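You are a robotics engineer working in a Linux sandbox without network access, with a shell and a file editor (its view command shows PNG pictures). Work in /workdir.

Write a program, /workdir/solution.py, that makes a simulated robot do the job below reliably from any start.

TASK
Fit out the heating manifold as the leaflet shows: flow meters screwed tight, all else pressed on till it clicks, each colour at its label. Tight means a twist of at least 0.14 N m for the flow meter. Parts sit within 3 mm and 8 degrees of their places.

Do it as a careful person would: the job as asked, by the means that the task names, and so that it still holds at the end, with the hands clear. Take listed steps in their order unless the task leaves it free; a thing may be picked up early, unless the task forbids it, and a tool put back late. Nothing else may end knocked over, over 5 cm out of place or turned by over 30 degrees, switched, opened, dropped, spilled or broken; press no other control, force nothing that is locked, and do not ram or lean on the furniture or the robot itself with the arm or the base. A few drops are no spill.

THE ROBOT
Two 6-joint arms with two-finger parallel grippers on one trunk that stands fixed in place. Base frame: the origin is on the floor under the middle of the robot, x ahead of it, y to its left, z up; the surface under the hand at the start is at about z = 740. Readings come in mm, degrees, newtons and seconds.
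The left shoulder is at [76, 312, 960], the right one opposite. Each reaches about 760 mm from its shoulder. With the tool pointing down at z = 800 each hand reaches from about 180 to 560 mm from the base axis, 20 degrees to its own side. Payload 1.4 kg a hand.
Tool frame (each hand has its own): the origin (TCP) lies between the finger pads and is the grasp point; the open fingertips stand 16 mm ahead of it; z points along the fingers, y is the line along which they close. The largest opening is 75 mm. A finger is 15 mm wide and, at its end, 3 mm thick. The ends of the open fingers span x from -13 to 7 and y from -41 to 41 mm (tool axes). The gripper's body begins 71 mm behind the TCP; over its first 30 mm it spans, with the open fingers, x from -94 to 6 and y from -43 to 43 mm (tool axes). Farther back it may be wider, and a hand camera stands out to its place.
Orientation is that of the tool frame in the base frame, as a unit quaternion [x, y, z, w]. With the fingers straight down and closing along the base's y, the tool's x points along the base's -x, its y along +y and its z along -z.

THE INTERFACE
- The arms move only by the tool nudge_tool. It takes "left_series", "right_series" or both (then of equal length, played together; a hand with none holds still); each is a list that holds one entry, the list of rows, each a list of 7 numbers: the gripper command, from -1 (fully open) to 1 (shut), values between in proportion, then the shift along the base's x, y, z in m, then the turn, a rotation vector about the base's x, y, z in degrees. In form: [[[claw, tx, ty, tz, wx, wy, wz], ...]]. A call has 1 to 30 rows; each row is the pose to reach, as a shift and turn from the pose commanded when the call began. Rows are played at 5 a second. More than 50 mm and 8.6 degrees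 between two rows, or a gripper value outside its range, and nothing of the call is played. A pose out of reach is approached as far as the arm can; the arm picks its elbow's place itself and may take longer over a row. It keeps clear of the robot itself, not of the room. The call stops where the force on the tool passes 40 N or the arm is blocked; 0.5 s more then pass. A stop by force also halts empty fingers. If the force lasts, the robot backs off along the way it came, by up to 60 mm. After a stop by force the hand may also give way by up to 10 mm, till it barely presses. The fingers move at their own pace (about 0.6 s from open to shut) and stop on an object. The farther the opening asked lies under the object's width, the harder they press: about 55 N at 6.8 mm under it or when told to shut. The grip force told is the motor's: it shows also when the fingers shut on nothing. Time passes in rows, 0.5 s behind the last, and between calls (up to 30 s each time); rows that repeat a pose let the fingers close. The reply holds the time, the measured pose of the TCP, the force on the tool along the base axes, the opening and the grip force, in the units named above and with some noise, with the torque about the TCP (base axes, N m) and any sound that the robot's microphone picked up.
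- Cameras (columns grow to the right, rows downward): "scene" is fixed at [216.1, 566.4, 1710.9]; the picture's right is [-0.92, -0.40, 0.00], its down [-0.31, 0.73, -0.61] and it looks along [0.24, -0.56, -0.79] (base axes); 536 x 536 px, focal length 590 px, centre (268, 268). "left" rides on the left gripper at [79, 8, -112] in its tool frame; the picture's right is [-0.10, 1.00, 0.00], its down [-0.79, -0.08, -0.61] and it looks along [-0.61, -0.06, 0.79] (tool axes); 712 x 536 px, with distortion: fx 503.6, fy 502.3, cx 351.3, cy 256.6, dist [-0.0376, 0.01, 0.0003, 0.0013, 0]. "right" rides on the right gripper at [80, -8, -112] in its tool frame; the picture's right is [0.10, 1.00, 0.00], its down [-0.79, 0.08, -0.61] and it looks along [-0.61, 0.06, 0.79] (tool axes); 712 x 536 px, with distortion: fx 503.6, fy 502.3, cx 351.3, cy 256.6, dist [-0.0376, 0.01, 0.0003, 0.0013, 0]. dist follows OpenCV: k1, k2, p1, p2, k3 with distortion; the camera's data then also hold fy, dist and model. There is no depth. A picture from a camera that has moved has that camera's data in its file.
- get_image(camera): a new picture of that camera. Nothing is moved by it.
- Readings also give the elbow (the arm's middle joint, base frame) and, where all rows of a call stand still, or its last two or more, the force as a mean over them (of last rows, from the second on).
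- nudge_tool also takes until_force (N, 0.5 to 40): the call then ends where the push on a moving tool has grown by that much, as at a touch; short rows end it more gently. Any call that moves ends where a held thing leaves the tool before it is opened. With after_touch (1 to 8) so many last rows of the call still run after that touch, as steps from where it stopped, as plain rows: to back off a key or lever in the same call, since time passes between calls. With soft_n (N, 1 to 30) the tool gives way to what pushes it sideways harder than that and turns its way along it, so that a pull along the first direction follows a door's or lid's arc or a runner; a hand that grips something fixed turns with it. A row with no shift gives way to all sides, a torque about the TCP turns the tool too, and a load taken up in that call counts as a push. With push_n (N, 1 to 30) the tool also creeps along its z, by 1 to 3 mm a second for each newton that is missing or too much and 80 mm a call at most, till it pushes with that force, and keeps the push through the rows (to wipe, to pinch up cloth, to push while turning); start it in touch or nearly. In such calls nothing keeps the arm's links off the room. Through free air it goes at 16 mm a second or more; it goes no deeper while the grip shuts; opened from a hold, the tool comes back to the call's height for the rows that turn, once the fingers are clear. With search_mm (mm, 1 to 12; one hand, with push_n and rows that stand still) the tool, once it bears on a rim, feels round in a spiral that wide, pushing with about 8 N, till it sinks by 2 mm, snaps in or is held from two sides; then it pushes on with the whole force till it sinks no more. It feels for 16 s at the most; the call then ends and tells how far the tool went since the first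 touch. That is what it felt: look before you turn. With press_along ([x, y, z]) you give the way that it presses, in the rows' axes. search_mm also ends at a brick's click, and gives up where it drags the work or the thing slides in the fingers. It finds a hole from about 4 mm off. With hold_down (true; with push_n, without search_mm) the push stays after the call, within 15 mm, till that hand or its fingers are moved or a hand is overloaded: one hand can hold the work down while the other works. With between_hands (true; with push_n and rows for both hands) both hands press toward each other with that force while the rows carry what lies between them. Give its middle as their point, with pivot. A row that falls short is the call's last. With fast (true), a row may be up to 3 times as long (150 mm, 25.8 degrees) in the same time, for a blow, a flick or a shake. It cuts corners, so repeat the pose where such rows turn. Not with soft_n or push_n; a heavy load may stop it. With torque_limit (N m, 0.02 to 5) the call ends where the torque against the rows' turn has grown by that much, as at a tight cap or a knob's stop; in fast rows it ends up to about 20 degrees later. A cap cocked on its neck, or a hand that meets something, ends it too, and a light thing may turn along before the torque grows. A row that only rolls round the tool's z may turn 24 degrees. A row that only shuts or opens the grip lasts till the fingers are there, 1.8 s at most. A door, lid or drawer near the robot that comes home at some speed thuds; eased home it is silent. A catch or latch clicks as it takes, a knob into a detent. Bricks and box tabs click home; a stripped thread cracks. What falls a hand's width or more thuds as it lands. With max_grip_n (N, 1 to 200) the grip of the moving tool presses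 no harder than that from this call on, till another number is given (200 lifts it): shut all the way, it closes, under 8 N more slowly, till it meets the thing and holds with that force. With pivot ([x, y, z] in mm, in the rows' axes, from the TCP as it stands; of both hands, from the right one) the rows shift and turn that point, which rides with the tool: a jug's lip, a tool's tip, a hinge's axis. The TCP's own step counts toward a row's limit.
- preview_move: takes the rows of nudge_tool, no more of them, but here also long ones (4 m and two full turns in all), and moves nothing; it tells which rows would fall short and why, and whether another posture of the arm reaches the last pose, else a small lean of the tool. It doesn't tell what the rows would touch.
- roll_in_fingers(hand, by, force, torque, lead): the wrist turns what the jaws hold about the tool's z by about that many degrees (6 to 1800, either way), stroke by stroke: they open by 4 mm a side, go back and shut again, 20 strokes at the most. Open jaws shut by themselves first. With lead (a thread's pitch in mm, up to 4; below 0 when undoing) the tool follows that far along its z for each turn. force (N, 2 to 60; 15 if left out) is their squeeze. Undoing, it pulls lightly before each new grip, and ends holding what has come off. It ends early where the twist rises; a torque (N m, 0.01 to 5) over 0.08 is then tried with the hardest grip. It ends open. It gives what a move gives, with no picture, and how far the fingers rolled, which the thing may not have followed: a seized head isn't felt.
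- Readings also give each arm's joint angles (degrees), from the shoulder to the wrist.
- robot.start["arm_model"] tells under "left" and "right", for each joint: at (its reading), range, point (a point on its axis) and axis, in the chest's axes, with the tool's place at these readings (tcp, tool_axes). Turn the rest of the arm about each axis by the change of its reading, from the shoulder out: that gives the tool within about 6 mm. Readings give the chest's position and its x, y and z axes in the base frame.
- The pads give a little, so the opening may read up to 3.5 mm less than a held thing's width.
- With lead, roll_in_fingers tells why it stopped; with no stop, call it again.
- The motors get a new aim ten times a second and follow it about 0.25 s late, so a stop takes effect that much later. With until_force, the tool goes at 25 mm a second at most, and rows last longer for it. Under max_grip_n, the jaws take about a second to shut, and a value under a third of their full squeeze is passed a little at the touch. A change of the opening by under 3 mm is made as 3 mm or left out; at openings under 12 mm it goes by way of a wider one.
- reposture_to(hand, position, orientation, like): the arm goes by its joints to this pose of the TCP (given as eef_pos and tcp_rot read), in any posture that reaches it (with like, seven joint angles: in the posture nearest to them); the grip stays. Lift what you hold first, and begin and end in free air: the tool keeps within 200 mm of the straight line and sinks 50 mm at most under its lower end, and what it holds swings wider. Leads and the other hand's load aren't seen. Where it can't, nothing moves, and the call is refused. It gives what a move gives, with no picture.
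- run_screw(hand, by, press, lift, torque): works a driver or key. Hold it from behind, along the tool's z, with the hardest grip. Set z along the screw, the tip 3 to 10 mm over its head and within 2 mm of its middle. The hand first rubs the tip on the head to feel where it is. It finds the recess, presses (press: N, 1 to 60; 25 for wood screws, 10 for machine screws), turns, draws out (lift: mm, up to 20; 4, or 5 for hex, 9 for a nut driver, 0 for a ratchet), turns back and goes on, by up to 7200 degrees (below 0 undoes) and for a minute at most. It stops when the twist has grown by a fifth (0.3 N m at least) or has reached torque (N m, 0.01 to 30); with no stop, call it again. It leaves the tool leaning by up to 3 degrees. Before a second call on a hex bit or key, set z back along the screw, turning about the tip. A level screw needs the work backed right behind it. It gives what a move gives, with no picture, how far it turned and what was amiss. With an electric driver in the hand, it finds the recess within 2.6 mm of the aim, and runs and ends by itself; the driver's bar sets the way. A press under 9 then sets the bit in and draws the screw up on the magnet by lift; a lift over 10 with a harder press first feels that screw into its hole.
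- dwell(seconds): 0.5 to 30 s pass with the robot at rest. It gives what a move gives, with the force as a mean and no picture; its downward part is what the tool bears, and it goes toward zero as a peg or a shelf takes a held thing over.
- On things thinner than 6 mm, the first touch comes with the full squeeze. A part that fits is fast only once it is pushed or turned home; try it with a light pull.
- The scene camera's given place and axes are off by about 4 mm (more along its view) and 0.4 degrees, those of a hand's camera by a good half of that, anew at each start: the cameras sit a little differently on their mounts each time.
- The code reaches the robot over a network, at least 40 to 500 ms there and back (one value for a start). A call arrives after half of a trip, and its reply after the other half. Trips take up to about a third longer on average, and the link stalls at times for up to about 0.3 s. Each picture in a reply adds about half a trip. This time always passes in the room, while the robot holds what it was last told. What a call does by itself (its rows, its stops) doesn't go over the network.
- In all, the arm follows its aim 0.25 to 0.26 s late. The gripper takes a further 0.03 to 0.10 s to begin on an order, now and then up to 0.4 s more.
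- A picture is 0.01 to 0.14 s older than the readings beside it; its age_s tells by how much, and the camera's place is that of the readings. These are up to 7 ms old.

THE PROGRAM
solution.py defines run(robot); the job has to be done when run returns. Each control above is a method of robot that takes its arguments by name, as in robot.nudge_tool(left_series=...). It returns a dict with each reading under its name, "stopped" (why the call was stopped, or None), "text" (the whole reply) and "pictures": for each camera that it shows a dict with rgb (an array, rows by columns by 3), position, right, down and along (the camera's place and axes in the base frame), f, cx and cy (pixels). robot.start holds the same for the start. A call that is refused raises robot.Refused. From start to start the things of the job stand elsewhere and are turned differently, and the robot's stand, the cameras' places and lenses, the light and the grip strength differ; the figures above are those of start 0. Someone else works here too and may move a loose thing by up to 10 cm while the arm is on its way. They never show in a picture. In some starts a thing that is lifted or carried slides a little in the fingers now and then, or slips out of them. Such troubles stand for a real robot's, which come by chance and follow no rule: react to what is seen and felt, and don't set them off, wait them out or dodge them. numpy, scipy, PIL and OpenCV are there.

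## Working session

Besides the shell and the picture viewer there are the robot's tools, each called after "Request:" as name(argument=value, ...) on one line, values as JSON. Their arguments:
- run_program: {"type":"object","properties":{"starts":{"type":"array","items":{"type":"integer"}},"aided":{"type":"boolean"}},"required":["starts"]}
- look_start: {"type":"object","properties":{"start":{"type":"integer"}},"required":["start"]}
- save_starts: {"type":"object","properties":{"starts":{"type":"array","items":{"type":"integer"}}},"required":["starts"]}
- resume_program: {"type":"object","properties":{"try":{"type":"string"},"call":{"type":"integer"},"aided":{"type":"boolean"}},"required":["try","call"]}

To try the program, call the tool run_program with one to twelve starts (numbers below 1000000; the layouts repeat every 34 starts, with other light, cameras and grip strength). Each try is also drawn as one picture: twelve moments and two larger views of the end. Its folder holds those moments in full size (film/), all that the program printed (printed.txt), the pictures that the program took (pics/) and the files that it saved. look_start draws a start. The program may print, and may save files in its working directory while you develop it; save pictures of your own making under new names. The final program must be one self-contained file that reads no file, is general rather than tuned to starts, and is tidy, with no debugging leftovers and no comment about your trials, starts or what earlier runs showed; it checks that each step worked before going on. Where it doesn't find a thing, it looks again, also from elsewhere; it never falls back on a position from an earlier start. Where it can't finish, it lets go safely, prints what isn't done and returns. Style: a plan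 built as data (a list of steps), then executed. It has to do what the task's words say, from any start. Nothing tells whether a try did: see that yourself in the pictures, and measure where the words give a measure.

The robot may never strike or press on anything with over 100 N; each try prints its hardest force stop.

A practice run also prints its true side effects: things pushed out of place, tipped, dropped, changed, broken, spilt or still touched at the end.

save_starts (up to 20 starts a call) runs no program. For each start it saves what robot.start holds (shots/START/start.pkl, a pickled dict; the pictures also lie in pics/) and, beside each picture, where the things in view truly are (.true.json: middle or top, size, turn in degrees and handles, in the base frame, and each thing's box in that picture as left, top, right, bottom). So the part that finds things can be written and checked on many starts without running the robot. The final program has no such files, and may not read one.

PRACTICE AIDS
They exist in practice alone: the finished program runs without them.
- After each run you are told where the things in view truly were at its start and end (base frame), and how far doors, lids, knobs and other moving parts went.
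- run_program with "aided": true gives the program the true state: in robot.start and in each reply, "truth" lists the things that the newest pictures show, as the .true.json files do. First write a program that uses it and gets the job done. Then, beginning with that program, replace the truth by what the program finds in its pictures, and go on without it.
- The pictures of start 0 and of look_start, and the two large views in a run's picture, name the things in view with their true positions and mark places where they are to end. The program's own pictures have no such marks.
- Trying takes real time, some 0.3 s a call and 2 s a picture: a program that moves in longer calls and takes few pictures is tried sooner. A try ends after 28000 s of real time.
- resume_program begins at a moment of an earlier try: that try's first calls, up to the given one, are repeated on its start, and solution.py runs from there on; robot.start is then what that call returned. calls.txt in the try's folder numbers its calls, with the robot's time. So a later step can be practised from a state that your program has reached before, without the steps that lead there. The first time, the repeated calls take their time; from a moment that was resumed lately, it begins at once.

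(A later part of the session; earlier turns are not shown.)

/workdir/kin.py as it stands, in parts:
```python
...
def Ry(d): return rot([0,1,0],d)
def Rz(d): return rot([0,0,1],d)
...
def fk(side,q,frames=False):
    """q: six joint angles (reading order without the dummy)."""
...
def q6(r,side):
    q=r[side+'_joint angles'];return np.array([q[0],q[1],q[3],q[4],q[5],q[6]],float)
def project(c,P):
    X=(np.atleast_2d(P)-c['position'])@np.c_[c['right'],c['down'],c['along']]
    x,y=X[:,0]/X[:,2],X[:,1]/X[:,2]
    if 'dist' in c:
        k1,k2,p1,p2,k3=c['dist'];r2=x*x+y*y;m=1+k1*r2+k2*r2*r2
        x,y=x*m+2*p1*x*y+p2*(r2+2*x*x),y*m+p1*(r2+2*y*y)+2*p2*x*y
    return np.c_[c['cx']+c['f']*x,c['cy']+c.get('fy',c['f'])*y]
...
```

```bash
cd /workdir; ls runs runs/*start3; cat runs/*start3/printed.txt
```

```text
runs:
002_start1
004_start0
005_start0
005_start1
005_start3

runs/005_start3:
calls.txt
film
film.png
log.pkl
pics
printed.txt
solution.py
left [ 0.  -1.   1.1  0.3  0.8  0.8] [ 34.  28.  -8. -25. -20. -27.] None [-2.24, -0.06, -0.14]
left [ 0.2 -1.1  0.8 -0.3  1.4  0.5] [ -8.  12. -17.   5. -12. -10.] None [-3.19, -0.83, -0.85]
left [-0.1  1.1  0.8  0.2 -0.8 -0.5] [18. -7. -1. -2. 13.  8.] None [1.48, 0.03, -0.15]
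left [ 0.  -1.2  1.2  0.5 -0.9 -0.8] [23. 13. -9.  1. 23. 17.] None [-3.03, 1.39, -0.85]
left [ 0.3  1.3  0.6 -0.2  0.7 -0.4] [ -2. -10.  -3.  15.  -3.   8.] None [-0.68, 0.32, -0.67]
left [ 0.3 -1.2 -0.3  0.8  0.3 -0.7] [ -4.   7.   7. -16.   0.  14.] None [-0.13, -0.16, 0.52]
left [ 0.  -1.1  0.7 -0.1 -0.6 -0.5] [-10.   3.  -3.   2.   6.   6.] None [-3.76, 1.26, -1.22]
left [-0.1  1.5 -0.9  1.   0.5 -0.7] [-7. -9.  3. -5. -5. 14.] None [3.06, -0.4, 1.0]
left [ 0.  -1.3 -0.4 -0.7  1.1 -0.4] [  8.   4.   4.   3. -10.   4.] None [-0.05, -0.12, 0.88]
left [-0.1  1.3 -0.4 -0.2 -0.6 -0.6] [11. -8.  5. -1.  4.  1.] None [2.46, -1.64, 0.47]
left [-0.3 -1.3  1.4 -0.7 -0.6  0.4] [  2.   7. -12.  10.   4.  -8.] None [-3.06, 1.97, -1.56]
left [ 0.   1.3 -0.7  0.8  0.8  0.4] [-15. -14.  18. -15.  -6.  -8.] None [2.71, -0.76, 1.05]
left [-0.1  1.3 -0.9  0.8  1.1  0.8] [  7. -10.  17.  -9. -10. -13.] None [2.31, -0.69, 0.73]
left [ 0.1 -1.2  1.5 -0.7 -0.4  0.3] [-12.  16. -11.   7.   5.  -6.] None [-2.19, 0.51, -0.37]
left [ 0.2  1.3 -1.2  1.2 -0.6  0.5] [ -6. -23.  22. -11.   6.  -8.] None [2.19, -0.49, 0.69]
left [ 0.3  1.3 -1.   1.1  0.8 -0.8] [ -0.  -0.   4. -13.  -6.  13.] None [2.0, -0.58, 0.59]
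left [-0.3 -0.8 -0.6  0.7  0.9  0.6] [ 3.  6.  3. -2. -8. -7.] None [0.3, -0.05, 0.74]
left [-0.3 -0.7 -0.9 -0.7  1.1  0.7] [ 3.  0.  1.  3. -9. -4.] None [-0.18, -0.25, 0.77]
left [-0.1 -1.2  1.3  0.7 -0.7 -0.4] [ 20.   5.  -8. -10.  19.  17.] None [-2.01, 1.27, -0.14]
left [ 0.  -0.4 -0.6  0.8 -0.8 -0.6] [-12.  -1.   3.  -2.   5.   4.] None [1.19, -0.15, 0.47]
left [ 0.1  1.  -0.8 -0.8  0.1 -0.6] [-14. -15.   7.  19.  -1.   7.] None [1.62, 0.26, 0.27]
left [-0.2 -1.1  1.4  0.9 -0.7 -0.6] [  8.  12. -11. -14.  13.  17.] None [-2.37, 0.64, -0.54]
left [-0.1 -1.1  1.2  0.9  0.7 -0.7] [ 6. 10. -9. -3. -3. 12.] None [-2.77, 0.78, -0.25]
left [ 0.1 -1.3  1.5 -1.  -0.6 -0.4] [ 9.  5. -7.  6.  1.  4.] None [-2.55, 1.61, -0.44]
left [ 0.1 -0.1  1.  -0.6 -0.7  0.7] [19. -1. -0.  0.  6. -6.] None [-1.13, 1.19, -0.76]
left [ 0.1  1.3 -0.5 -0.9  0.8  0.6] [-12.  -9.  12.   5.  -8. -13.] None [1.96, -1.47, -0.23]
left [ 0.1  1.3 -0.8 -0.4  0.7  0.7] [-10.  -3.   1.   8.  -5. -14.] None [1.93, -1.05, 0.09]
left [ 0.  -1.2  1.2  0.8 -0.5 -0.5] [ 11.  15. -19.  -9.   5.  13.] None [-2.38, 1.54, -0.66]
left [ 0.2  1.2  1.5 -0.9  0.7 -0.6] [-9. -3. -3. 20. -6. 18.] None [-0.37, -0.08, -1.23]
left [ 0.1 -0.3  1.  -0.4 -0.9 -0.7] [-15.   2.  -4.   1.  15.  19.] None [-1.8, 0.76, -1.0]
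left [ 0.  -1.2  1.3 -0.8 -1.  -0.7] [ 22.  14. -15.   9.   7.   6.] None [-2.97, 1.78, -0.53]
left [-0.1  1.2 -0.2 -0.9  0.8 -0.5] [ 13. -10.   4.  -0. -12.   8.] None [2.1, -2.24, 0.88]
left [-0.3 -0.9  0.6 -0.3 -1.2  0.4] [  4.  11. -11.   4.  12.  -1.] None [-2.54, 3.06, -1.43]
left [ 0.1  1.7  0.  -0.2  0.7  0.4] [-11.  -8.   1.   7. -22. -13.] None [0.36, -0.65, -0.65]
left [ 0.   1.8 -1.1  0.9  0.8 -0.6] [-21.  -2.  24. -18.  -8.   2.] None [2.76, -0.45, -0.17]
left [-0.2  1.  -0.9 -0.5 -0.9 -0.6] [ 23. -18.  11.   5.  27.   6.] None [1.57, -1.51, 0.58]
left [-0.3 -1.  -0.8  1.4 -0.8 -0.4] [  5.   8.   2. -25.   4.   1.] None [0.1, -0.02, 0.9]
left [ 0.1  1.2 -0.9  0.7  0.7  0.4] [-28. -20.  23.  -4.  -5. -15.] None [1.88, -0.84, 0.11]
left [-0.3  1.2 -1.1  1.4  0.4 -0.6] [ 10.  -2.   9. -12.  -2.   4.] None [1.7, -1.08, 0.05]
left [ 0.3  0.8 -1.  -0.4 -0.8 -0.5] [-10. -12.   8.   3.   4.   7.] None [1.45, -0.69, 0.54]
left [ 0.4 -0.9  1.1 -0.6  0.9  0.7] [ -5.   2.  -9.   9. -20. -29.] None [-1.96, 0.24, -0.71]
left [ 0.3 -0.9  1.2 -0.6  0.7  0.6] [-4.  4. -6.  7. -3. -6.] None [-1.74, -0.06, -0.47]
left [-0.1 -1.   0.8 -0.3 -1.  -0.6] [ 41.  33. -47.  31.  25.  69.] None [-1.59, 2.77, -1.12]
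left [ 0.  -1.   0.4  0.1  0.6  0.7] [-33.  23. -28.   4. -11. -66.] None [-3.88, 1.26, -0.93]
left [ 0.3  1.3 -0.2  0.4  1.   0.5] [ -7. -10.   4.  -3. -27. -57.] None [3.21, -0.49, 0.82]
right [-0.3 -1.2  1.3  0.2  0.8  0.9] [ 14.  18. -16.  -5. -13. -10.] None [-2.12, 0.94, -1.12]
right [ 0.4 -0.9  0.8  0.7  0.7  0.6] [ -3.  11.  -4. -16. -17. -10.] None [-2.42, 1.3, -0.69]
right [-0.2 -1.1  0.8 -0.2  0.6  0.7] [ 10.   7.  -4.   0.  -0. -19.] None [-3.03, 0.63, -0.5]
right [-0.3 -1.9  2.1 -1.3 -0.7  0.4] [ 10.  10. -18.   6.   5.  -2.] None [-4.23, 0.33, -0.69]
right [-0.6 -1.9  2.1 -1.3  0.6  0.5] [ 0.  4. -9.  7. -2. -1.] None [-4.14, 0.09, -1.23]
right [ 0.2 -1.   1.2 -1.  -0.8 -0.9] [-7. -1. -6.  4.  4. 17.] None [-2.74, 0.71, -0.73]
right [-0.1  1.4 -0.4  0.  -0.6  0.6] [ 20. -10.  10.   1.  15. -10.] None [3.62, 0.66, 1.14]
right [-0.1  0.3 -0.5  0.6 -0.9 -0.9] [16.  2.  2. -2.  9. 14.] None [1.76, 1.32, 0.6]
right [ 0.4  1.6 -0.5  0.5  0.5 -0.7] [ -8.  -7.  20. -13.  -9.  16.] None [3.19, 1.24, 0.44]
right [-0.1 -1.2  0.6  1.3  0.5  0.7] [ 7.  3. -6. -8. -0. -4.] None [-2.92, -1.46, -0.6]
right [ 0.3  1.6 -1.2  1.1  0.6  0.4] [ -8. -12.  14.  -5.  -6.   0.] None [2.52, 1.14, 0.6]
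right [ 0.3  1.2 -0.3 -0.7 -0.6 -0.7] [ 0. -6. 12.  7.  4. 20.] None [2.28, 0.75, 0.27]
right [-0.3  1.4 -0.6  0.9  0.4 -0.8] [  5.  -6.   9. -19.  -3.  16.] None [2.41, 0.89, 0.32]
right [ 0.3 -1.3  1.5 -1.2 -0.4 -0.5] [-17.   8.  -4.   5.   7.  14.] None [-2.7, -0.51, -0.8]
right [ 0.4  1.2 -0.5  0.7 -0.5 -0.1] [ -7. -10.  14. -12.   5.  -1.] None [2.43, 0.31, 0.32]
right [ 0.3  1.4 -0.8  1.   0.7 -0.7] [-5. -2.  1. -2. -3.  4.] None [2.19, -0.04, 0.39]
right [-0.4  1.  -0.5  0.7 -0.6 -0.7] [ 1. -4.  8. -6.  9.  8.] None [2.21, -0.44, 0.33]
right [-0.3  1.  -0.4  0.7  0.7  0.9] [ 8. -2.  5. -3. -2. -8.] None [1.8, -0.02, -0.07]
right [-0.5 -1.2  1.3 -1.1 -0.9 -1. ] [ 20.   6. -11.  15.  16.  18.] None [-1.99, -1.19, -0.26]
right [-0.4 -0.9  0.5  0.9  0.6  0.8] [ 15.   2.   0.  -5.  -5. -17.] None [-1.64, -1.37, 0.32]
right [ 0.3  1.3 -1.1  1.   0.4  0.6] [-14.  -6.   9. -11.  -8. -12.] None [1.53, 1.12, -0.05]
right [ 0.5  1.2  1.1 -0.9  1.   0.8] [-19.  -3.  -6.   9. -13. -14.] None [-0.13, 0.08, -1.16]
right [-0.2 -1.2  1.4 -1.1 -0.8 -0.6] [ 18.  17. -16.  12.  20.  22.] None [-2.07, -1.2, -0.44]
right [ 0.4 -1.3  1.2 -0.8  0.6 -0.5] [ -9.   1. -13.  20. -13.   5.] None [-2.48, -0.7, -0.65]
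right [ 0.3 -0.9  0.9  0.5 -0.5 -0.8] [-12.  -0.   0. -11.   9.  11.] None [-1.29, -0.39, -0.14]
right [ 0.3 -1.1  1.  -0.6  0.7  0.7] [ -8.   9. -11.  14. -13.  -4.] None [-2.94, 0.38, -0.9]
right [-0.5 -1.4  0.4  0.4 -0.5  0.9] [  3.   4.   1. -10.   4. -21.] None [-1.25, -0.1, 0.0]
right [-0.2 -1.1  0.5 -0.3  0.5  0.7] [  8.  10. -15.   2.  -8. -17.] None [-3.95, -0.14, -0.71]
right [ 0.  -1.2  0.7 -0.6  0.6  0.6] [-8.  2. -3.  4. -7. -4.] None [-3.58, -0.06, -0.62]
right [ 0.3 -1.3  1.2 -1.   0.9  0.9] [-10.   0.  -2.   5.  -6. -15.] None [-2.65, 0.49, -0.32]
right [-0.3  1.4  0.9 -0.7 -0.6 -0.8] [14. -5. -0.  2. 16. 30.] None [1.08, -0.25, -0.63]
right [ 0.4 -1.4 -0.1 -0.9 -0.5 -0.6] [-6.  3.  3. 14.  4.  4.] None [0.54, -0.3, 0.88]
right [-0.2  1.2 -0.7  0.7 -0.5 -0.3] [ 15. -20.  20. -10.   2.   2.] None [2.08, 0.38, 0.65]
right [-0.3  1.6 -1.1  0.9 -0.6  0.7] [11. -6. 10. -7.  7. -8.] None [2.71, 1.24, 0.61]
right [-0.3 -1.2  0.9  1.   0.8  0.5] [  2.  27. -31. -11. -20.   0.] None [-3.12, -1.75, -1.15]
right [ 0.5  1.2  0.8 -1.   0.6 -0.5] [-3. -6. -0. 20. -0.  4.] None [0.7, 0.7, -0.38]
right [-0.2 -1.7  1.3 -0.9 -0.8 -1. ] [ 19.  13. -17.   3.  30.  41.] None [-2.2, -2.5, -0.54]
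right [-0.4  1.6 -0.8  0.8  0.  -0.9] [  0. -11.  11.  -5.  -1.  20.] None [2.83, 2.36, 0.69]
right [-0.4 -0.3  0.1 -0.5 -0.9 -0.7] [ 0.  2. -1.  6.  6.  4.] None [-0.11, -0.41, 0.47]
right [ 0.   1.5 -0.5  0.4  0.6  0.5] [-31. -10.  20.  -8.  -4. -18.] None [2.83, 0.92, 0.77]
right [-0.4  1.6 -0.9  0.8 -0.8 -0.6] [  7.  -5.  18. -12.   8.  10.] None [2.87, 0.92, -0.01]
right [-0.1  1.7 -0.8 -0.2 -0.5  0.9] [20. -7.  0.  3. -0. -6.] None [1.07, 1.36, -0.2]
right [ 0.3 -1.2  1.   1.1  0.8  0.8] [-24.  13.  -7. -28. -44. -66.] None [-3.05, -0.28, -0.07]
right [ 0.3  1.4 -0.7 -0.9 -0.6  0.8] [-24. -19.  12.  17.   4. -32.] None [2.13, -0.07, 0.5]
right [ 0.4 -1.3  1.2 -0.7  0.7  0.7] [-11.  19. -32.  34. -10. -46.] None [-3.16, 1.56, -1.43]
```

```bash
cd /workdir; python3 - <<'E'
import pickle,cv2,numpy as np
L=pickle.load(open('runs/005_start0/log.pkl','rb'))
ims=[cv2.resize(L[k]['pic']['rgb'][::-1,::-1,::-1],None,fx=.7,fy=.7,interpolation=cv2.INTER_AREA) for k in range(2,90,5)][:16]
cv2.imwrite('tmp/a.png',np.vstack([np.hstack(ims[i*4:i*4+4]) for i in range(4)]))
E
```

```text
(no output)
```

View /workdir/tmp/a.png

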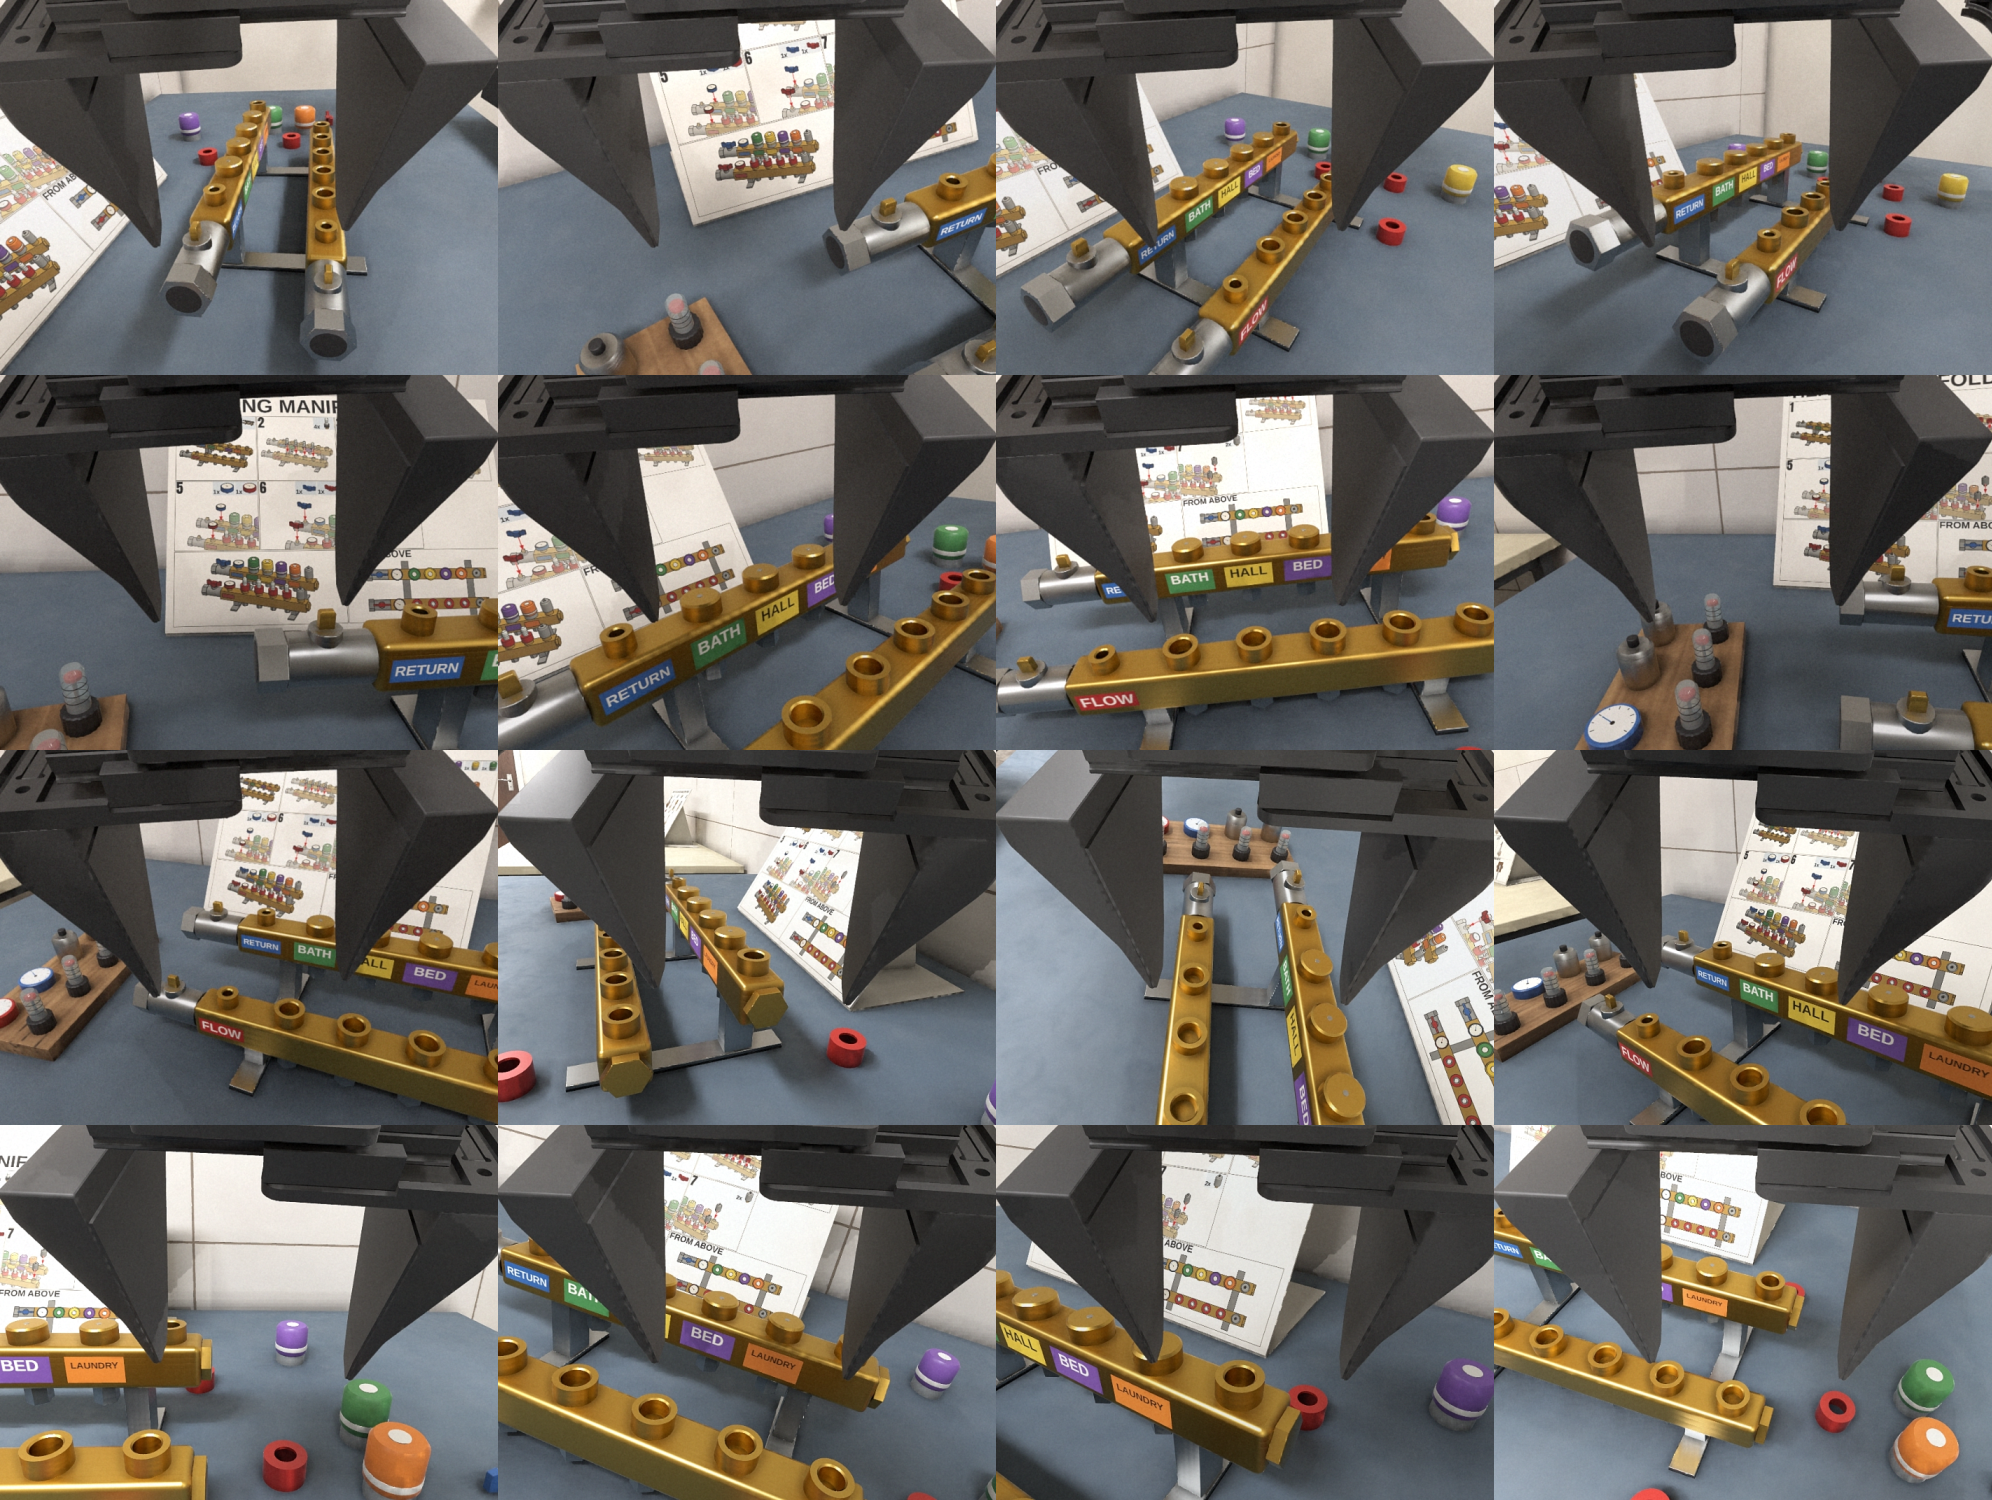

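```bash
cd /workdir; cat > sfm.py <<'E'
import pickle,cv2,numpy as np,sys
from kin import *
run=sys.argv[1]
L=pickle.load(open(f'runs/{run}/log.pkl','rb'))
masks={}
for side in('left','right'):
    S=np.array([l['pic']['rgb'] for l in L if l['side']==side])
    sat=(S.max(3).astype(int)-S.min(3));m=(np.percentile(sat,90,axis=0)<22)&(np.percentile(S.max(3),60,axis=0)<150)
    m=cv2.morphologyEx(m.astype(np.uint8),cv2.MORPH_CLOSE,np.ones((15,15)));m[495:]=1
    masks[side]=(1-cv2.dilate(m,np.ones((13,13))))*255
cv2.imwrite('tmp/mask.png',np.hstack(list(masks.values())))
sift=cv2.SIFT_create(1500,contrastThreshold=0.025,enable_precise_upscale=True)
F=[]
for l in L:
    c=l['pic'];g=cv2.cvtColor(c['rgb'],cv2.COLOR_RGB2GRAY)
    k,d=sift.detectAndCompute(g,masks[l['side']])
    K=np.array([[c['f'],0,c['cx']],[0,c['fy'],c['cy']],[0,0,1]])
    u=np.array([x.pt for x in k]);n=cv2.undistortPoints(u[:,None],K,np.array(c['dist']))[:,0]
    d=np.sqrt(d/d.sum(1,keepdims=True))
    F.append((u,n,d))
M={}
for i in range(len(L)):
    for j in range(i):
        s=F[i][2]@F[j][2].T;a=s.argmax(1);b=s.argmax(0);p=np.partition(s,-2,axis=1)
        ok=(b[a]==np.arange(len(a)))&((1-p[:,-1])<0.6*(1-p[:,-2]))
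        ii=np.flatnonzero(ok);jj=a[ok]
        if len(ii)<12: continue
        # crude gate with the reported poses
        def rays(k,idx):
            c=L[k]['pic'];r=np.c_[F[k][1][idx],np.ones(len(idx))]@np.array([c['right'],c['down'],c['along']]);return c['position'],r/np.linalg.norm(r,axis=1,keepdims=True)
        o1,r1=rays(i,ii);o2,r2=rays(j,jj);nn=np.cross(r1,r2);dist=abs(nn@(o2-o1))/np.linalg.norm(nn,axis=1)
        ok=dist<70;ii,jj=ii[ok],jj[ok]
        if len(ii)<12: continue
        E,inl=cv2.findEssentialMat(F[i][1][ii],F[j][1][jj],np.eye(3),cv2.USAC_MAGSAC,0.999,1.2/500)
        if inl is None or inl.sum()<12: continue
        ok=inl.ravel()>0;M[i,j]=(ii[ok],jj[ok])
print(len(M),np.mean([len(f[0]) for f in F]))
par={}
def find(x):
    while par.setdefault(x,x)!=x: par[x]=par[par[x]];x=par[x]
    return x
views={}
for (i,j),(ii,jj) in sorted(M.items(),key=lambda x:-len(x[1][0])):
    for a,b in zip(ii,jj):
        x,y=find((i,a)),find((j,b))
        if x==y: continue
        vx,vy=views.setdefault(x,{x[0]}),views.setdefault(y,{y[0]})
        if vx&vy: continue
        par[x]=y;vy|=vx
T={}
for x in list(par): T.setdefault(find(x),[]).append(x)
T=[t for t in T.values() if len(t)>=4]
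obs=np.array([(k,i,*F[i][1][a]) for k,t in enumerate(T) for i,a in t])
print(len(T),len(obs),np.bincount(obs[:,1].astype(int)))
np.save(f'tmp/obs_{run}.npy',obs)
E
time python3 sfm.py 005_start0
cat > ba.py <<'E'
import pickle,cv2,numpy as np,sys
from kin import *
import scipy.sparse as sp,scipy.sparse.linalg as spl
np.set_printoptions(precision=2,suppress=True,linewidth=170)
run=sys.argv[1]
L=pickle.load(open(f'runs/{run}/log.pkl','rb'));obs=np.load(f'tmp/obs_{run}.npy')
ti,vi,uv=obs[:,0].astype(int),obs[:,1].astype(int),obs[:,2:]
C0=np.array([l['pic']['position'] for l in L]);R0=np.array([Rot.from_matrix(np.c_[l['pic']['right'],l['pic']['down'],l['pic']['along']]).as_matrix() for l in L])
C,R=C0.copy(),R0.copy();nT=ti.max()+1;nV=len(L)
def tri():
    r=np.einsum('nij,nj->ni',R[vi],np.c_[uv,np.ones(len(uv))]);r/=np.linalg.norm(r,axis=1,keepdims=True)
    A=np.eye(3)-r[:,:,None]*r[:,None,:];H=np.zeros((nT,3,3));b=np.zeros((nT,3))
    np.add.at(H,ti,A);np.add.at(b,ti,np.einsum('nij,nj->ni',A,C[vi]))
    H+=1e-3*np.eye(3);b+=1e-3*np.array([750,0,800]);return np.linalg.solve(H,b[...,None])[...,0]
def skew(v):
    S=np.zeros(v.shape[:-1]+(3,3));S[...,0,1]=-v[...,2];S[...,0,2]=v[...,1];S[...,1,2]=-v[...,0];return S-np.swapaxes(S,-1,-2)
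X=tri()
for it,sc in enumerate([40]*4+[15]*4+[5]*5+[2]*5+[0.8]*12):
    if it in(4,8): X=tri()
    D=X[ti]-C[vi];Y=np.einsum('nji,nj->ni',R[vi],D);z=np.maximum(Y[:,2],30)
    e=(Y[:,:2]/z[:,None]-uv)*503;n=np.linalg.norm(e,axis=1);w=1/(1+(n/sc)**2)/sc**2*4*(Y[:,2]>30)
    P=np.zeros((len(e),2,3));P[:,0,0]=P[:,1,1]=1/z;P[:,:,2]=-Y[:,:2]/z[:,None]**2;P=503*P@np.swapaxes(R[vi],1,2)
    Jd=np.concatenate([P,-P,P@skew(D)],2)*np.sqrt(w)[:,None,None]
    cols=np.concatenate([6*nV+3*ti[:,None]+np.arange(3),6*vi[:,None]+np.arange(6)],1)
    J=sp.csr_matrix((Jd.ravel(),(np.repeat(np.arange(2*len(e)),9),np.repeat(cols,2,0).ravel())),shape=(2*len(e),6*nV+3*nT))
    pw=np.r_[np.tile([1/8**2]*3+[1/0.04**2]*3,nV),np.full(3*nT,1e-4)]
    pr=np.r_[np.c_[C-C0,Rot.from_matrix(R@np.swapaxes(R0,1,2)).as_rotvec()].ravel(),np.zeros(3*nT)]
    H=(J.T@J+sp.diags(pw)).tocsr();g=J.T@(e*np.sqrt(w)[:,None]).ravel()+pw*pr
    k=6*nV;Hpp=H[k:,k:].tobsr((3,3));Hi=sp.bsr_matrix((np.linalg.inv(Hpp.data),Hpp.indices,Hpp.indptr));B=H[:k,k:]
    dc=-np.linalg.solve((H[:k,:k]-B@Hi@B.T).toarray(),g[:k]-B@(Hi@g[k:]));dx=-Hi@(g[k:]+B.T@dc)
    dc=dc.reshape(-1,6);C+=dc[:,:3];R=Rot.from_rotvec(dc[:,3:]).as_matrix()@R;X+=dx.reshape(-1,3)
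print(np.median(n),(n<1.5).mean())
cov=np.linalg.inv((H[:k,:k]-B@Hi@B.T).toarray())
info=np.array([np.linalg.inv((H[:k,:k]-B@Hi@B.T).toarray()[6*i:6*i+6,6*i:6*i+6]) for i in range(nV)])
good=np.bincount(vi,n<1.5,nV);print(good)
pickle.dump(dict(C=C,R=R,X=X,good=good,cov=info,inl=n<1.5),open(f'tmp/ba_{run}.pkl','wb'))
E
time python3 ba.py 005_start0
```

```text
2294 802.2444444444444
2551 26486 [125 198 234 111 142 287 222 396 376 361 332 397 248 162 315 501 312 203
 336 411 411 423 608 601 333 440 349 472 410 241 519 426 464 286 238 537
 511 282 430 265 521 496 555 319 369 123 227 194 136 133 244 128 167 181
 263 339 202 453 311 185 108  20 173 232 440 420 328 323 246 103  89  99
 222 146  88 116  16 131 269 459 306 506 524 510  15  22 311 507 243  53]
0.35704048869046223 0.7563996073397267
[ 79. 140. 167.  63. 101. 203. 147. 316. 286. 282. 239. 302. 193. 117. 244. 412. 240. 135. 259. 327. 330. 332. 489. 491. 249. 345. 273. 358. 320. 182. 433. 322. 350.
 219. 179. 454. 410. 201. 347. 195. 424. 381. 437. 243. 279.  96. 148. 132.  97.  87. 183.  81. 116. 109. 184. 255. 150. 351. 248. 128.  69.  11. 126. 165. 368. 322.
 242. 233. 172.  53.  46.  60. 145.  93.  49.  71.   6.  83. 199. 358. 231. 412. 425. 398.  11.  11. 225. 380. 172.  38.]
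real	0m56.593s
user	1m42.679s
sys	0m0.895s

real	0m15.727s
user	0m15.844s
sys	0m0.160s
```

```bash
cd /workdir; for r in 005_start1 005_start3; do (OMP_NUM_THREADS=1 python3 sfm.py $r >/dev/null; OMP_NUM_THREADS=1 python3 ba.py $r | head -1) & done; wait
cat > anchor.py <<'E'
# put the bundle into the true frame by the white discs of heads and dials
import pickle,cv2,numpy as np,sys,json
from kin import *
from scipy.optimize import least_squares
np.set_printoptions(precision=2,suppress=True,linewidth=170)
run=sys.argv[1];s=run.split('start')[1]
L=pickle.load(open(f'runs/{run}/log.pkl','rb'));B=pickle.load(open(f'tmp/ba_{run}.pkl','rb'))
T=json.load(open(f'shots/{s}/pics/000_scene.true.json'))['things']
A=[(np.array([*t['centre'][:2],t['foot_top_z'][1]]),7.5 if t['name']=='valve head' else 17.5) for t in T if t['name'] in('valve head','pipe thermometer')]
def cam(i):
    c=dict(L[i]['pic']);c['position']=B['C'][i];c['right'],c['down'],c['along']=B['R'][i].T;return c
O=[]
a=np.linspace(0,2*np.pi,40,endpoint=False);circ=np.c_[np.cos(a),np.sin(a),0*a]
for i in range(len(L)):
    if B['good'][i]<60: continue
    c=cam(i);im=c['rgb'];mn=im.min(2);hs=cv2.cvtColor(im,cv2.COLOR_RGB2HSV)
    m=((mn>130)&(hs[...,1]<60)).astype(np.uint8)
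    cs,_=cv2.findContours(m,cv2.RETR_EXTERNAL,cv2.CHAIN_APPROX_NONE)
    for k,(p,r) in enumerate(A):
        if (p-c['position'])@c['along']<50: continue
        u=project(c,p+r*circ).astype(np.float32);ar=cv2.contourArea(u)
        for x in cs:
            h=cv2.convexHull(x);ah=cv2.contourArea(h)
            if len(x)<20 or not .6*ar<ah<1.3*ar: continue
            e=cv2.fitEllipse(h if len(h)>5 else x)
            if np.linalg.norm(e[0]-u.mean(0))<35 and abs(ah/(np.pi*e[1][0]*e[1][1]/4)-.97)<.04 and x.min()>1 and x[:,0,0].max()<710: O.append((i,k,np.array(e[0])))
def res(x):
    Q=Rot.from_rotvec(x[3:6],degrees=True).as_matrix();c0=np.array([500,0,780]);out=[]
    for i,k,e in O:
        p=A[k][0]+[0,0,x[7] if A[k][1]>10 else 0]
        P=(p+A[k][1]*circ-c0-x[:3])@Q/(1+x[6]/100)+c0
        u=project(cam(i),P);out.append((u.max(0)+u.min(0))/2-e)
    return np.r_[np.ravel(out),x[7]*3]
r=least_squares(res,np.zeros(8),loss='soft_l1');r=least_squares(res,r.x,loss='cauchy');x=r.x
print(len(O),np.bincount([o[1] for o in O]),x,np.median(abs(r.fun)))
Q=Rot.from_rotvec(x[3:6],degrees=True).as_matrix();c0=np.array([500,0,780])
f=lambda P:(P-c0)@Q.T*(1+x[6]/100)+c0+x[:3]
B['C']=f(B['C']);B['X']=f(B['X']);B['R']=Q@B['R']
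pickle.dump(B,open(f'tmp/true_{run}.pkl','wb'))
E
for r in 005_start0 005_start1 005_start3; do python3 anchor.py $r; done
```

```text
0.37222616473641335 0.7490102389078498
0.33089714730730635 0.8017955801104972
31 [11  0  5  8  0  7] [ 2.76  1.97 -4.05 -0.26  0.25 -0.21  0.51 -0.  ] 0.29117485739106996
43 [19  0 13 10  0  1] [-0.35 -0.49  5.17  0.86 -1.96 -0.47 -1.95 -0.  ] 0.1569270719581084Traceback (most recent call last):
  File "/workdir/anchor.py", line 26, in <module>
    if np.linalg.norm(e[0]-u.mean(0))<35 and abs(ah/(np.pi*e[1][0]*e[1][1]/4)-.97)<.04 and x.min()>1 and x[:,0,0].max()<710: O.append((i,k,np.array(e[0])))
                                                 ~~^^~~~~~~~~~~~~~~~~~~~~~~~~
ZeroDivisionError: float division by zero
```

```bash
cd /workdir; sed -i 's|np.pi\*e\[1\]\[0\]\*e\[1\]\[1\]/4)|np.pi*e[1][0]*e[1][1]/4+1e-9)|' anchor.py; python3 anchor.py 005_start3
cat > errfit.py <<'E'
import pickle,numpy as np,sys
from kin import *
from scipy.optimize import least_squares
import matplotlib
E
cat > errfit.py <<'E'
import pickle,numpy as np,sys
from kin import *
from scipy.optimize import least_squares
np.set_printoptions(precision=2,suppress=True,linewidth=170,floatmode='fixed')
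for run in ['005_start0','005_start1','005_start3']:
  L=pickle.load(open(f'runs/{run}/log.pkl','rb'));B=pickle.load(open(f'tmp/true_{run}.pkl','rb'))
  for side in('left','right'):
    I=[i for i,l in enumerate(L) if l['side']==side and B['good'][i]>90]
    D=[];E=[]
    for i in I:
        c=L[i]['pic'];q=q6(L[i]['r'],side);p,R=fk(side,q);Rc=np.c_[c['right'],c['down'],c['along']]
        Q=B['R'][i]@Rc.T;pt=B['C'][i]+Q@(p-c['position'])
        E.append(np.r_[R.T@(pt-p),R.T@Rot.from_matrix(Q).as_rotvec(degrees=True),pt-p,Rot.from_matrix(Q).as_rotvec(degrees=True)])
        D.append((q,pt,Q@R,q-L[i]['cmd']))
    E=np.array(E);print(run,side,len(I),'tool',E[:,:6].mean(0),E[:,:6].std(0),'\n   base',E[:,6:].mean(0),E[:,6:].std(0))
    def res(x):
        o=[]
        for q,pt,Rt,lag in D:
            p,R=fk(side,q+x[:6]);p=p+R@x[6:9]+x[12:15];R=R@Rot.from_rotvec(x[9:12],degrees=True).as_matrix()
            o.append(np.r_[p-pt,3*Rot.from_matrix(R@Rt.T).as_rotvec(degrees=True)])
        return np.r_[np.ravel(o),x[6:12]*.1]
    r=least_squares(res,np.zeros(15));e=r.fun[:-6].reshape(-1,6)/[1,1,1,3,3,3]
    print('   offs',r.x[:6],'tool',r.x[6:12],'base',r.x[12:],'\n   res',e.std(0))
E
python3 errfit.py
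```

```text
29 [14  1  5  9] [-6.93 -3.77 -1.24 -0.55  1.55  1.24 -0.06  0.  ] 0.24039946121607159
005_start0 left 43 tool [2.94 2.85 5.98 0.52 2.06 2.33] [2.06 3.13 1.28 1.26 0.72 0.56] 
   base [-0.06  3.01 -6.73  0.92  2.26 -2.31] [1.16 3.20 1.49 0.87 0.53 0.20]
   offs [-0.31  0.11 -0.16  2.58 -1.07 -2.38] tool [-0.77 -0.24  0.16 -0.20 -0.01  0.18] base [ 8.16 -0.86 -5.06] 
   res [0.49 1.05 0.86 0.20 0.10 0.14]
005_start0 right 31 tool [-3.03  1.20  1.65  1.25 -0.88 -2.73] [1.48 1.07 1.31 0.53 0.85 0.29] 
   base [ 2.08  2.74 -0.45 -1.78 -1.83  2.02] [0.75 1.95 1.40 0.24 0.36 0.33]
   offs [ 0.47  0.00  0.14 -0.91  1.40 -1.90] tool [-3.85  0.49  0.50  0.21 -0.44 -0.38] base [-4.17  1.59 -1.53] 
   res [0.43 1.07 0.83 0.31 0.08 0.16]
005_start1 left 42 tool [-0.60 -4.16  1.75 -0.94 -0.35 -2.14] [1.24 2.11 2.11 0.24 0.58 0.17] 
   base [-1.39 -3.75 -1.61  0.13 -0.48  2.32] [2.25 1.89 1.99 0.38 0.46 0.16]
   offs [-0.25  0.08  0.17 -0.10  0.76  2.32] tool [-4.36 -0.52 -0.07 -0.22 -0.49  0.40] base [-5.00 -4.50 -1.92] 
   res [0.61 1.33 1.92 0.29 0.13 0.18]
005_start1 right 44 tool [-1.79  2.20 -2.03 -0.25 -3.52  4.28] [2.63 2.82 2.76 2.19 0.89 1.01] 
   base [-0.48  1.12  2.25  2.88 -3.52 -3.83] [2.57 3.35 3.20 1.01 0.88 0.38]
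   offs [-0.35 -0.59 -0.28 -2.98 -0.87  4.48] tool [-3.44  0.46  0.96  0.02 -0.44 -0.36] base [-15.49  -5.03  -6.52] 
   res [0.68 1.34 1.22 0.42 0.11 0.17]
005_start3 left 45 tool [-2.02 -3.63 -3.87  1.60 -0.74 -4.36] [2.43 1.60 2.52 0.79 1.39 0.30] 
   base [-1.23 -2.94  4.38 -3.44  0.27  3.37] [2.16 1.46 3.30 0.50 0.83 0.73]
   offs [-0.76  0.96 -0.88 -0.91 -2.71  4.02] tool [-2.31 -0.46  1.73 -0.35 -0.15  0.35] base [-8.35  5.02  6.74] 
   res [0.61 1.05 2.02 0.22 0.21 0.27]
005_start3 right 40 tool [ 3.43 -1.13  1.45 -1.34  2.15 -0.53] [3.38 4.07 2.13 1.44 1.05 0.77] 
   base [-2.00 -3.18 -2.45  0.12  2.88  0.98] [1.90 4.36 2.20 1.06 0.22 0.19]
   offs [-0.16 -0.30  0.43  2.96 -0.48  0.78] tool [ 0.63  2.15 -1.22 -0.55 -0.14 -1.65] base [12.83 -2.41 -1.91] 
   res [0.61 1.27 1.74 0.20 0.21 0.21]
```

```bash
cd /workdir; cat > errfit.py <<'E'
import pickle,numpy as np,sys
from kin import *
from scipy.optimize import least_squares
np.set_printoptions(precision=2,suppress=True,linewidth=190,floatmode='fixed')
def grav(side,q):
    s=1 if side=='left' else -1
    p,R,F=fk(side,q,True);a=Rz(-s*q[0])@[0,1,0];t=q[1]+q[2]+q[3]
    a5=Rz(-s*q[0])@Ry(t)@[-s,0,0];a6=-s*R[:,2];hand=F[3]+R@[10,0,60]
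    M=[(1.4,(F[0]+F[1])/2,1),(1.0,(F[1]+F[2])/2,2),(.45,F[2],2),(.4,F[3],3),(.8,hand,5)]
    out=[0]
    for j,(ax,o) in enumerate([(a,F[0]),(a,F[1]),(a,F[2]),(a5,F[3]),(a6,F[3])],1):
        out.append(sum(ax@np.cross(c-o,[0,0,-9.81e-3*m]) for m,c,k in M if k>=j))
    return np.array(out)
if __name__=='__main__':
 for run in ['005_start0','005_start1','005_start3']:
  L=pickle.load(open(f'runs/{run}/log.pkl','rb'));B=pickle.load(open(f'tmp/true_{run}.pkl','rb'))
  for side in('left','right'):
    I=[i for i,l in enumerate(L) if l['side']==side and B['good'][i]>100]
    D=[]
    for i in I:
        c=L[i]['pic'];q=q6(L[i]['r'],side);p,R=fk(side,q);Rc=np.c_[c['right'],c['down'],c['along']]
        cov=B['cov'][i]*4+np.diag([.3**2]*3+[.0008**2]*3);W=np.linalg.cholesky(np.linalg.inv(cov)).T
        D.append((q,R.T@(c['position']-p),R.T@Rc,B['C'][i],B['R'][i],np.clip((q-L[i]['cmd'])/[.2,.7,.6,.5,.5,.5],-1,1),grav(side,q),W))
    def res(x,raw=False):
        o=[]
        for q,pc,Rc,C,Rt,lag,g,W in D:
            dq=x[:6]+x[18:24]*lag+x[24:30]*(g-[0,5,4,0,0,0])+x[30:36]*np.tanh(g/[1,1,1,.05,.05,.02])
            p,R=fk(side,q+dq);p=p+R@(pc+x[6:9])+x[12:15];R=R@Rot.from_rotvec(x[9:12],degrees=True).as_matrix()@Rc
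            Q=Rot.from_rotvec(x[15:18],degrees=True).as_matrix();c0=np.array([450,0,950]);p=c0+Q@(p-c0)*(1+x[36]/100);R=Q@R
            e=np.r_[p-C,Rot.from_matrix(R@Rt.T).as_rotvec()];o.append(e*[1,1,1,57,57,57] if raw else W@e)
        if raw: return np.array(o)
        return np.r_[np.ravel(o),x[:3]/.5,x[6:9]/1.5,x[9:12]/.2,x[15:18]/.3,x[18:30]/.5,x[30:36]/[.01,.01,.01,.5,.5,.5]]
    r=least_squares(res,np.zeros(37),loss='soft_l1');x=r.x
    print(run,side,len(I),'offs',x[:6],'cam',x[6:12],'base',x[12:18],'scale',x[36].round(2),'\n   lag',x[18:24],'flex',x[25:30],'sign',x[33:36],'\n   res',res(x,True).std(0))
E
python3 errfit.py
```

```text
005_start0 left 43 offs [-0.20  0.47  0.01  2.40 -1.21 -2.42] cam [-0.34 -0.60  1.40 -0.12  0.21  0.02] base [ 9.32  0.19  1.92 -0.11 -0.96  0.07] scale -0.11 
   lag [0.17 0.08 0.02 0.03 0.09 0.05] flex [ 0.04  0.00  0.33  0.19 -0.01] sign [ 0.01  0.11 -0.02] 
   res [0.33 0.32 0.35 0.03 0.06 0.05]
005_start0 right 28 offs [ 0.34  0.83  0.00 -0.99  1.24 -2.23] cam [-3.22  0.56  0.77  0.06 -0.06 -0.02] base [-5.02  2.48  6.27  0.15 -1.39  0.11] scale -0.13 
   lag [0.15 0.06 0.02 0.03 0.11 0.06] flex [0.05 0.02 0.28 0.32 0.00] sign [-0.00  0.05 -0.00] 
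   res [0.28 0.42 0.39 0.04 0.04 0.06]
005_start1 left 42 offs [-0.20  0.71  0.35 -0.46  0.21  2.24] cam [-2.78 -0.41  1.61  0.11  0.00  0.01] base [-3.35 -3.04  6.92  0.34 -1.73  0.07] scale -0.28 
   lag [0.17 0.06 0.02 0.02 0.09 0.06] flex [0.04 0.06 0.34 0.35 0.00] sign [0.11 0.09 0.02] 
   res [0.31 0.36 0.30 0.04 0.03 0.06]
005_start1 right 44 offs [-0.30  1.00 -0.09 -3.68 -1.05  4.24] cam [-2.10 -0.13  1.61 -0.13  0.01  0.01] base [-16.30  -7.40   7.68   0.02  -1.86  -0.10] scale -0.75 
   lag [0.16 0.04 0.03 0.02 0.08 0.05] flex [ 0.04 -0.09  0.33  0.38  0.01] sign [0.09 0.09 0.04] 
   res [0.48 0.43 0.37 0.03 0.03 0.07]
005_start3 left 43 offs [-0.69  0.49 -0.51 -0.73 -3.41  4.03] cam [-1.18 -0.56  3.42  0.01  0.01  0.02] base [-4.96  6.15  6.13  0.92 -0.84  0.17] scale 0.05 
   lag [0.16 0.05 0.03 0.04 0.09 0.06] flex [ 0.04 -0.02  0.27  0.62 -0.00] sign [-0.04  0.07 -0.02] 
   res [0.34 0.91 0.33 0.07 0.04 0.14]
005_start3 right 39 offs [ 0.01  0.18  0.34  2.95 -0.05 -0.88] cam [ 0.45  2.72 -1.72 -0.28  0.08 -0.05] base [13.22 -2.62  5.80  0.97 -0.79  0.00] scale -0.05 
   lag [0.17 0.09 0.02 0.03 0.07 0.08] flex [ 0.05 -0.02  0.41  0.30  0.00] sign [ 0.04  0.10 -0.03] 
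   res [0.56 0.27 0.47 0.03 0.05 0.04]
```

```bash
cd /workdir; cat > ortho.py <<'E'
import pickle,cv2,numpy as np,sys
from kin import *
def load(run):
    L=pickle.load(open(f'runs/{run}/log.pkl','rb'));B=pickle.load(open(f'tmp/true_{run}.pkl','rb'));V=[]
    for i,l in enumerate(L):
        if B['good'][i]<90: continue
        c=dict(l['pic']);c['position']=B['C'][i];c['right'],c['down'],c['along']=B['R'][i].T;c['side']=l['side'];c['i']=i;V.append(c)
    return V,B
M=cv2.imread('tmp/mask.png',0);MASK={'left':M[:,:712],'right':M[:,712:]}
def ortho(V,o,ex,ey,w,h,s=4,mincos=.35):
    o,ex,ey=map(np.array,(o,ex,ey));g=np.mgrid[0:h*s,0:w*s]/s;P=o+g[1][...,None]*ex+g[0][...,None]*ey;n=np.cross(ey,ex)
    S=[];Ws=[]
    for c in V:
        u=project(c,P.reshape(-1,3)).reshape(h*s,w*s,2).astype(np.float32);d=c['position']-P;r=np.linalg.norm(d,axis=2)
        ok=(cv2.remap(MASK[c['side']],u,None,0)>0)&((d@n)/r>mincos)&(-(d@c['along'])/r>.6)&(r<330)
        im=cv2.remap(c['rgb'],u,None,cv2.INTER_CUBIC).astype(np.float16);im[~ok]=np.nan
        if ok.any(): S.append(im)
    import warnings;warnings.simplefilter('ignore')
    return np.nan_to_num(np.nanmedian(np.array(S),0)).astype(np.uint8)[...,::-1].copy()
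def grid(im,s,x0,dx,y0,dy,step=20):
    for k in range(0,im.shape[1]//s+1,step):
        cv2.line(im,(k*s,0),(k*s,8),(0,255,255),1);cv2.putText(im,str(x0+dx*k),(k*s+2,18),0,.4,(0,255,255),1)
    for k in range(0,im.shape[0]//s+1,step):
        cv2.line(im,(0,k*s),(8,k*s),(0,255,255),1);cv2.putText(im,str(y0+dy*k),(10,k*s+4),0,.4,(0,255,255),1)
    return im
E
python3 - <<'E'
from ortho import *
V,B=load('005_start0');X=B['X']
im=np.zeros((900,1500,3),np.uint8)
for p in X:
    cv2.circle(im,(int((300-p[1])*2),int((800-p[0])*2)),1,(255,255,255),-1)
    if -260<p[1]<160: cv2.circle(im,(int(1200+(p[2]-740)*2),int((800-p[0])*2)),1,(0,255,0),-1)
m=(X[:,0]>540)&(X[:,0]<640)&(X[:,1]<100)&(X[:,1]>-220)&(X[:,2]>780);P=X[m]
print(np.histogram(P[:,0],bins=np.arange(540,640,4)));print(np.histogram(P[:,2],bins=np.arange(780,860,4)))
m=(X[:,0]>440)&(X[:,0]<520)&(X[:,1]<100)&(X[:,1]>-220)&(X[:,2]>750);P=X[m]
print(np.histogram(P[:,0],bins=np.arange(440,520,4)));print(np.histogram(P[:,2],bins=np.arange(750,840,4)))
E
```

```text
(array([  0,   2,   0,   0,   6,   6, 358,  40,  13,  14,   8,   8,   3,
         2,   2,   5,   1,   0,   2,   0,   0,   0,   1,   1]), array([540, 544, 548, 552, 556, 560, 564, 568, 572, 576, 580, 584, 588,
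       592, 596, 600, 604, 608, 612, 616, 620, 624, 628, 632, 636]))
(array([  3,   2,   2,   5,   6,   3,   5,   7,  22,  48, 157, 118,  30,
        22,  13,   9,   8,   6,   1]), array([780, 784, 788, 792, 796, 800, 804, 808, 812, 816, 820, 824, 828,
       832, 836, 840, 844, 848, 852, 856]))
(array([ 2,  2,  1,  0,  1,  2, 62, 14,  7,  4,  8, 16,  8,  8,  4,  4,  3,
        0,  1]), array([440, 444, 448, 452, 456, 460, 464, 468, 472, 476, 480, 484, 488,
       492, 496, 500, 504, 508, 512, 516]))
(array([ 1,  5,  3,  1,  0,  0,  1, 24, 25, 12,  3,  7, 14,  6,  4,  9, 15,
        3,  2,  0,  2,  0]), array([750, 754, 758, 762, 766, 770, 774, 778, 782, 786, 790, 794, 798,
       802, 806, 810, 814, 818, 822, 826, 830, 834, 838]))
```

```bash
cd /workdir; python3 - <<'E'
from ortho import *
V,B=load('005_start0');X=B['X']
m=(X[:,0]>562)&(X[:,0]<571)&(X[:,1]<100)&(X[:,1]>-220)&(X[:,2]>815)&(X[:,2]<835);P=X[m]
from scipy.optimize import least_squares
r=least_squares(lambda x:x[0]+x[1]*P[:,1]+x[2]*(P[:,2]-824)-P[:,0],[566,0,0],loss='cauchy',f_scale=.3);print(r.x)
a,b=r.x[:2];n=np.array([1,-b,0]);ex=np.array([-b,-1,0]);o=np.array([a+b*180,180,0])
s=4
A=grid(ortho(V,o+[0,0,870],ex,[0,0,-1],440,75,s),s,180,-1,870,-1)
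Bq=grid(ortho(V,o-100*n+[0,0,830],ex,[0,0,-1],440,75,s),s,180,-1,830,-1)
C=grid(ortho(V,o+50*n+[0,0,851],ex,-n,440,60,s,.5),s,180,-1,50,-1)
D=grid(ortho(V,o-50*n+[0,0,809],ex,-n,440,60,s,.5),s,180,-1,-50,-1)
cv2.imwrite('tmp/a.png',np.vstack([A,Bq,C,D]))
E
```

```text
[5.66102237e+02 1.46577232e-03 1.46538613e-02]
```

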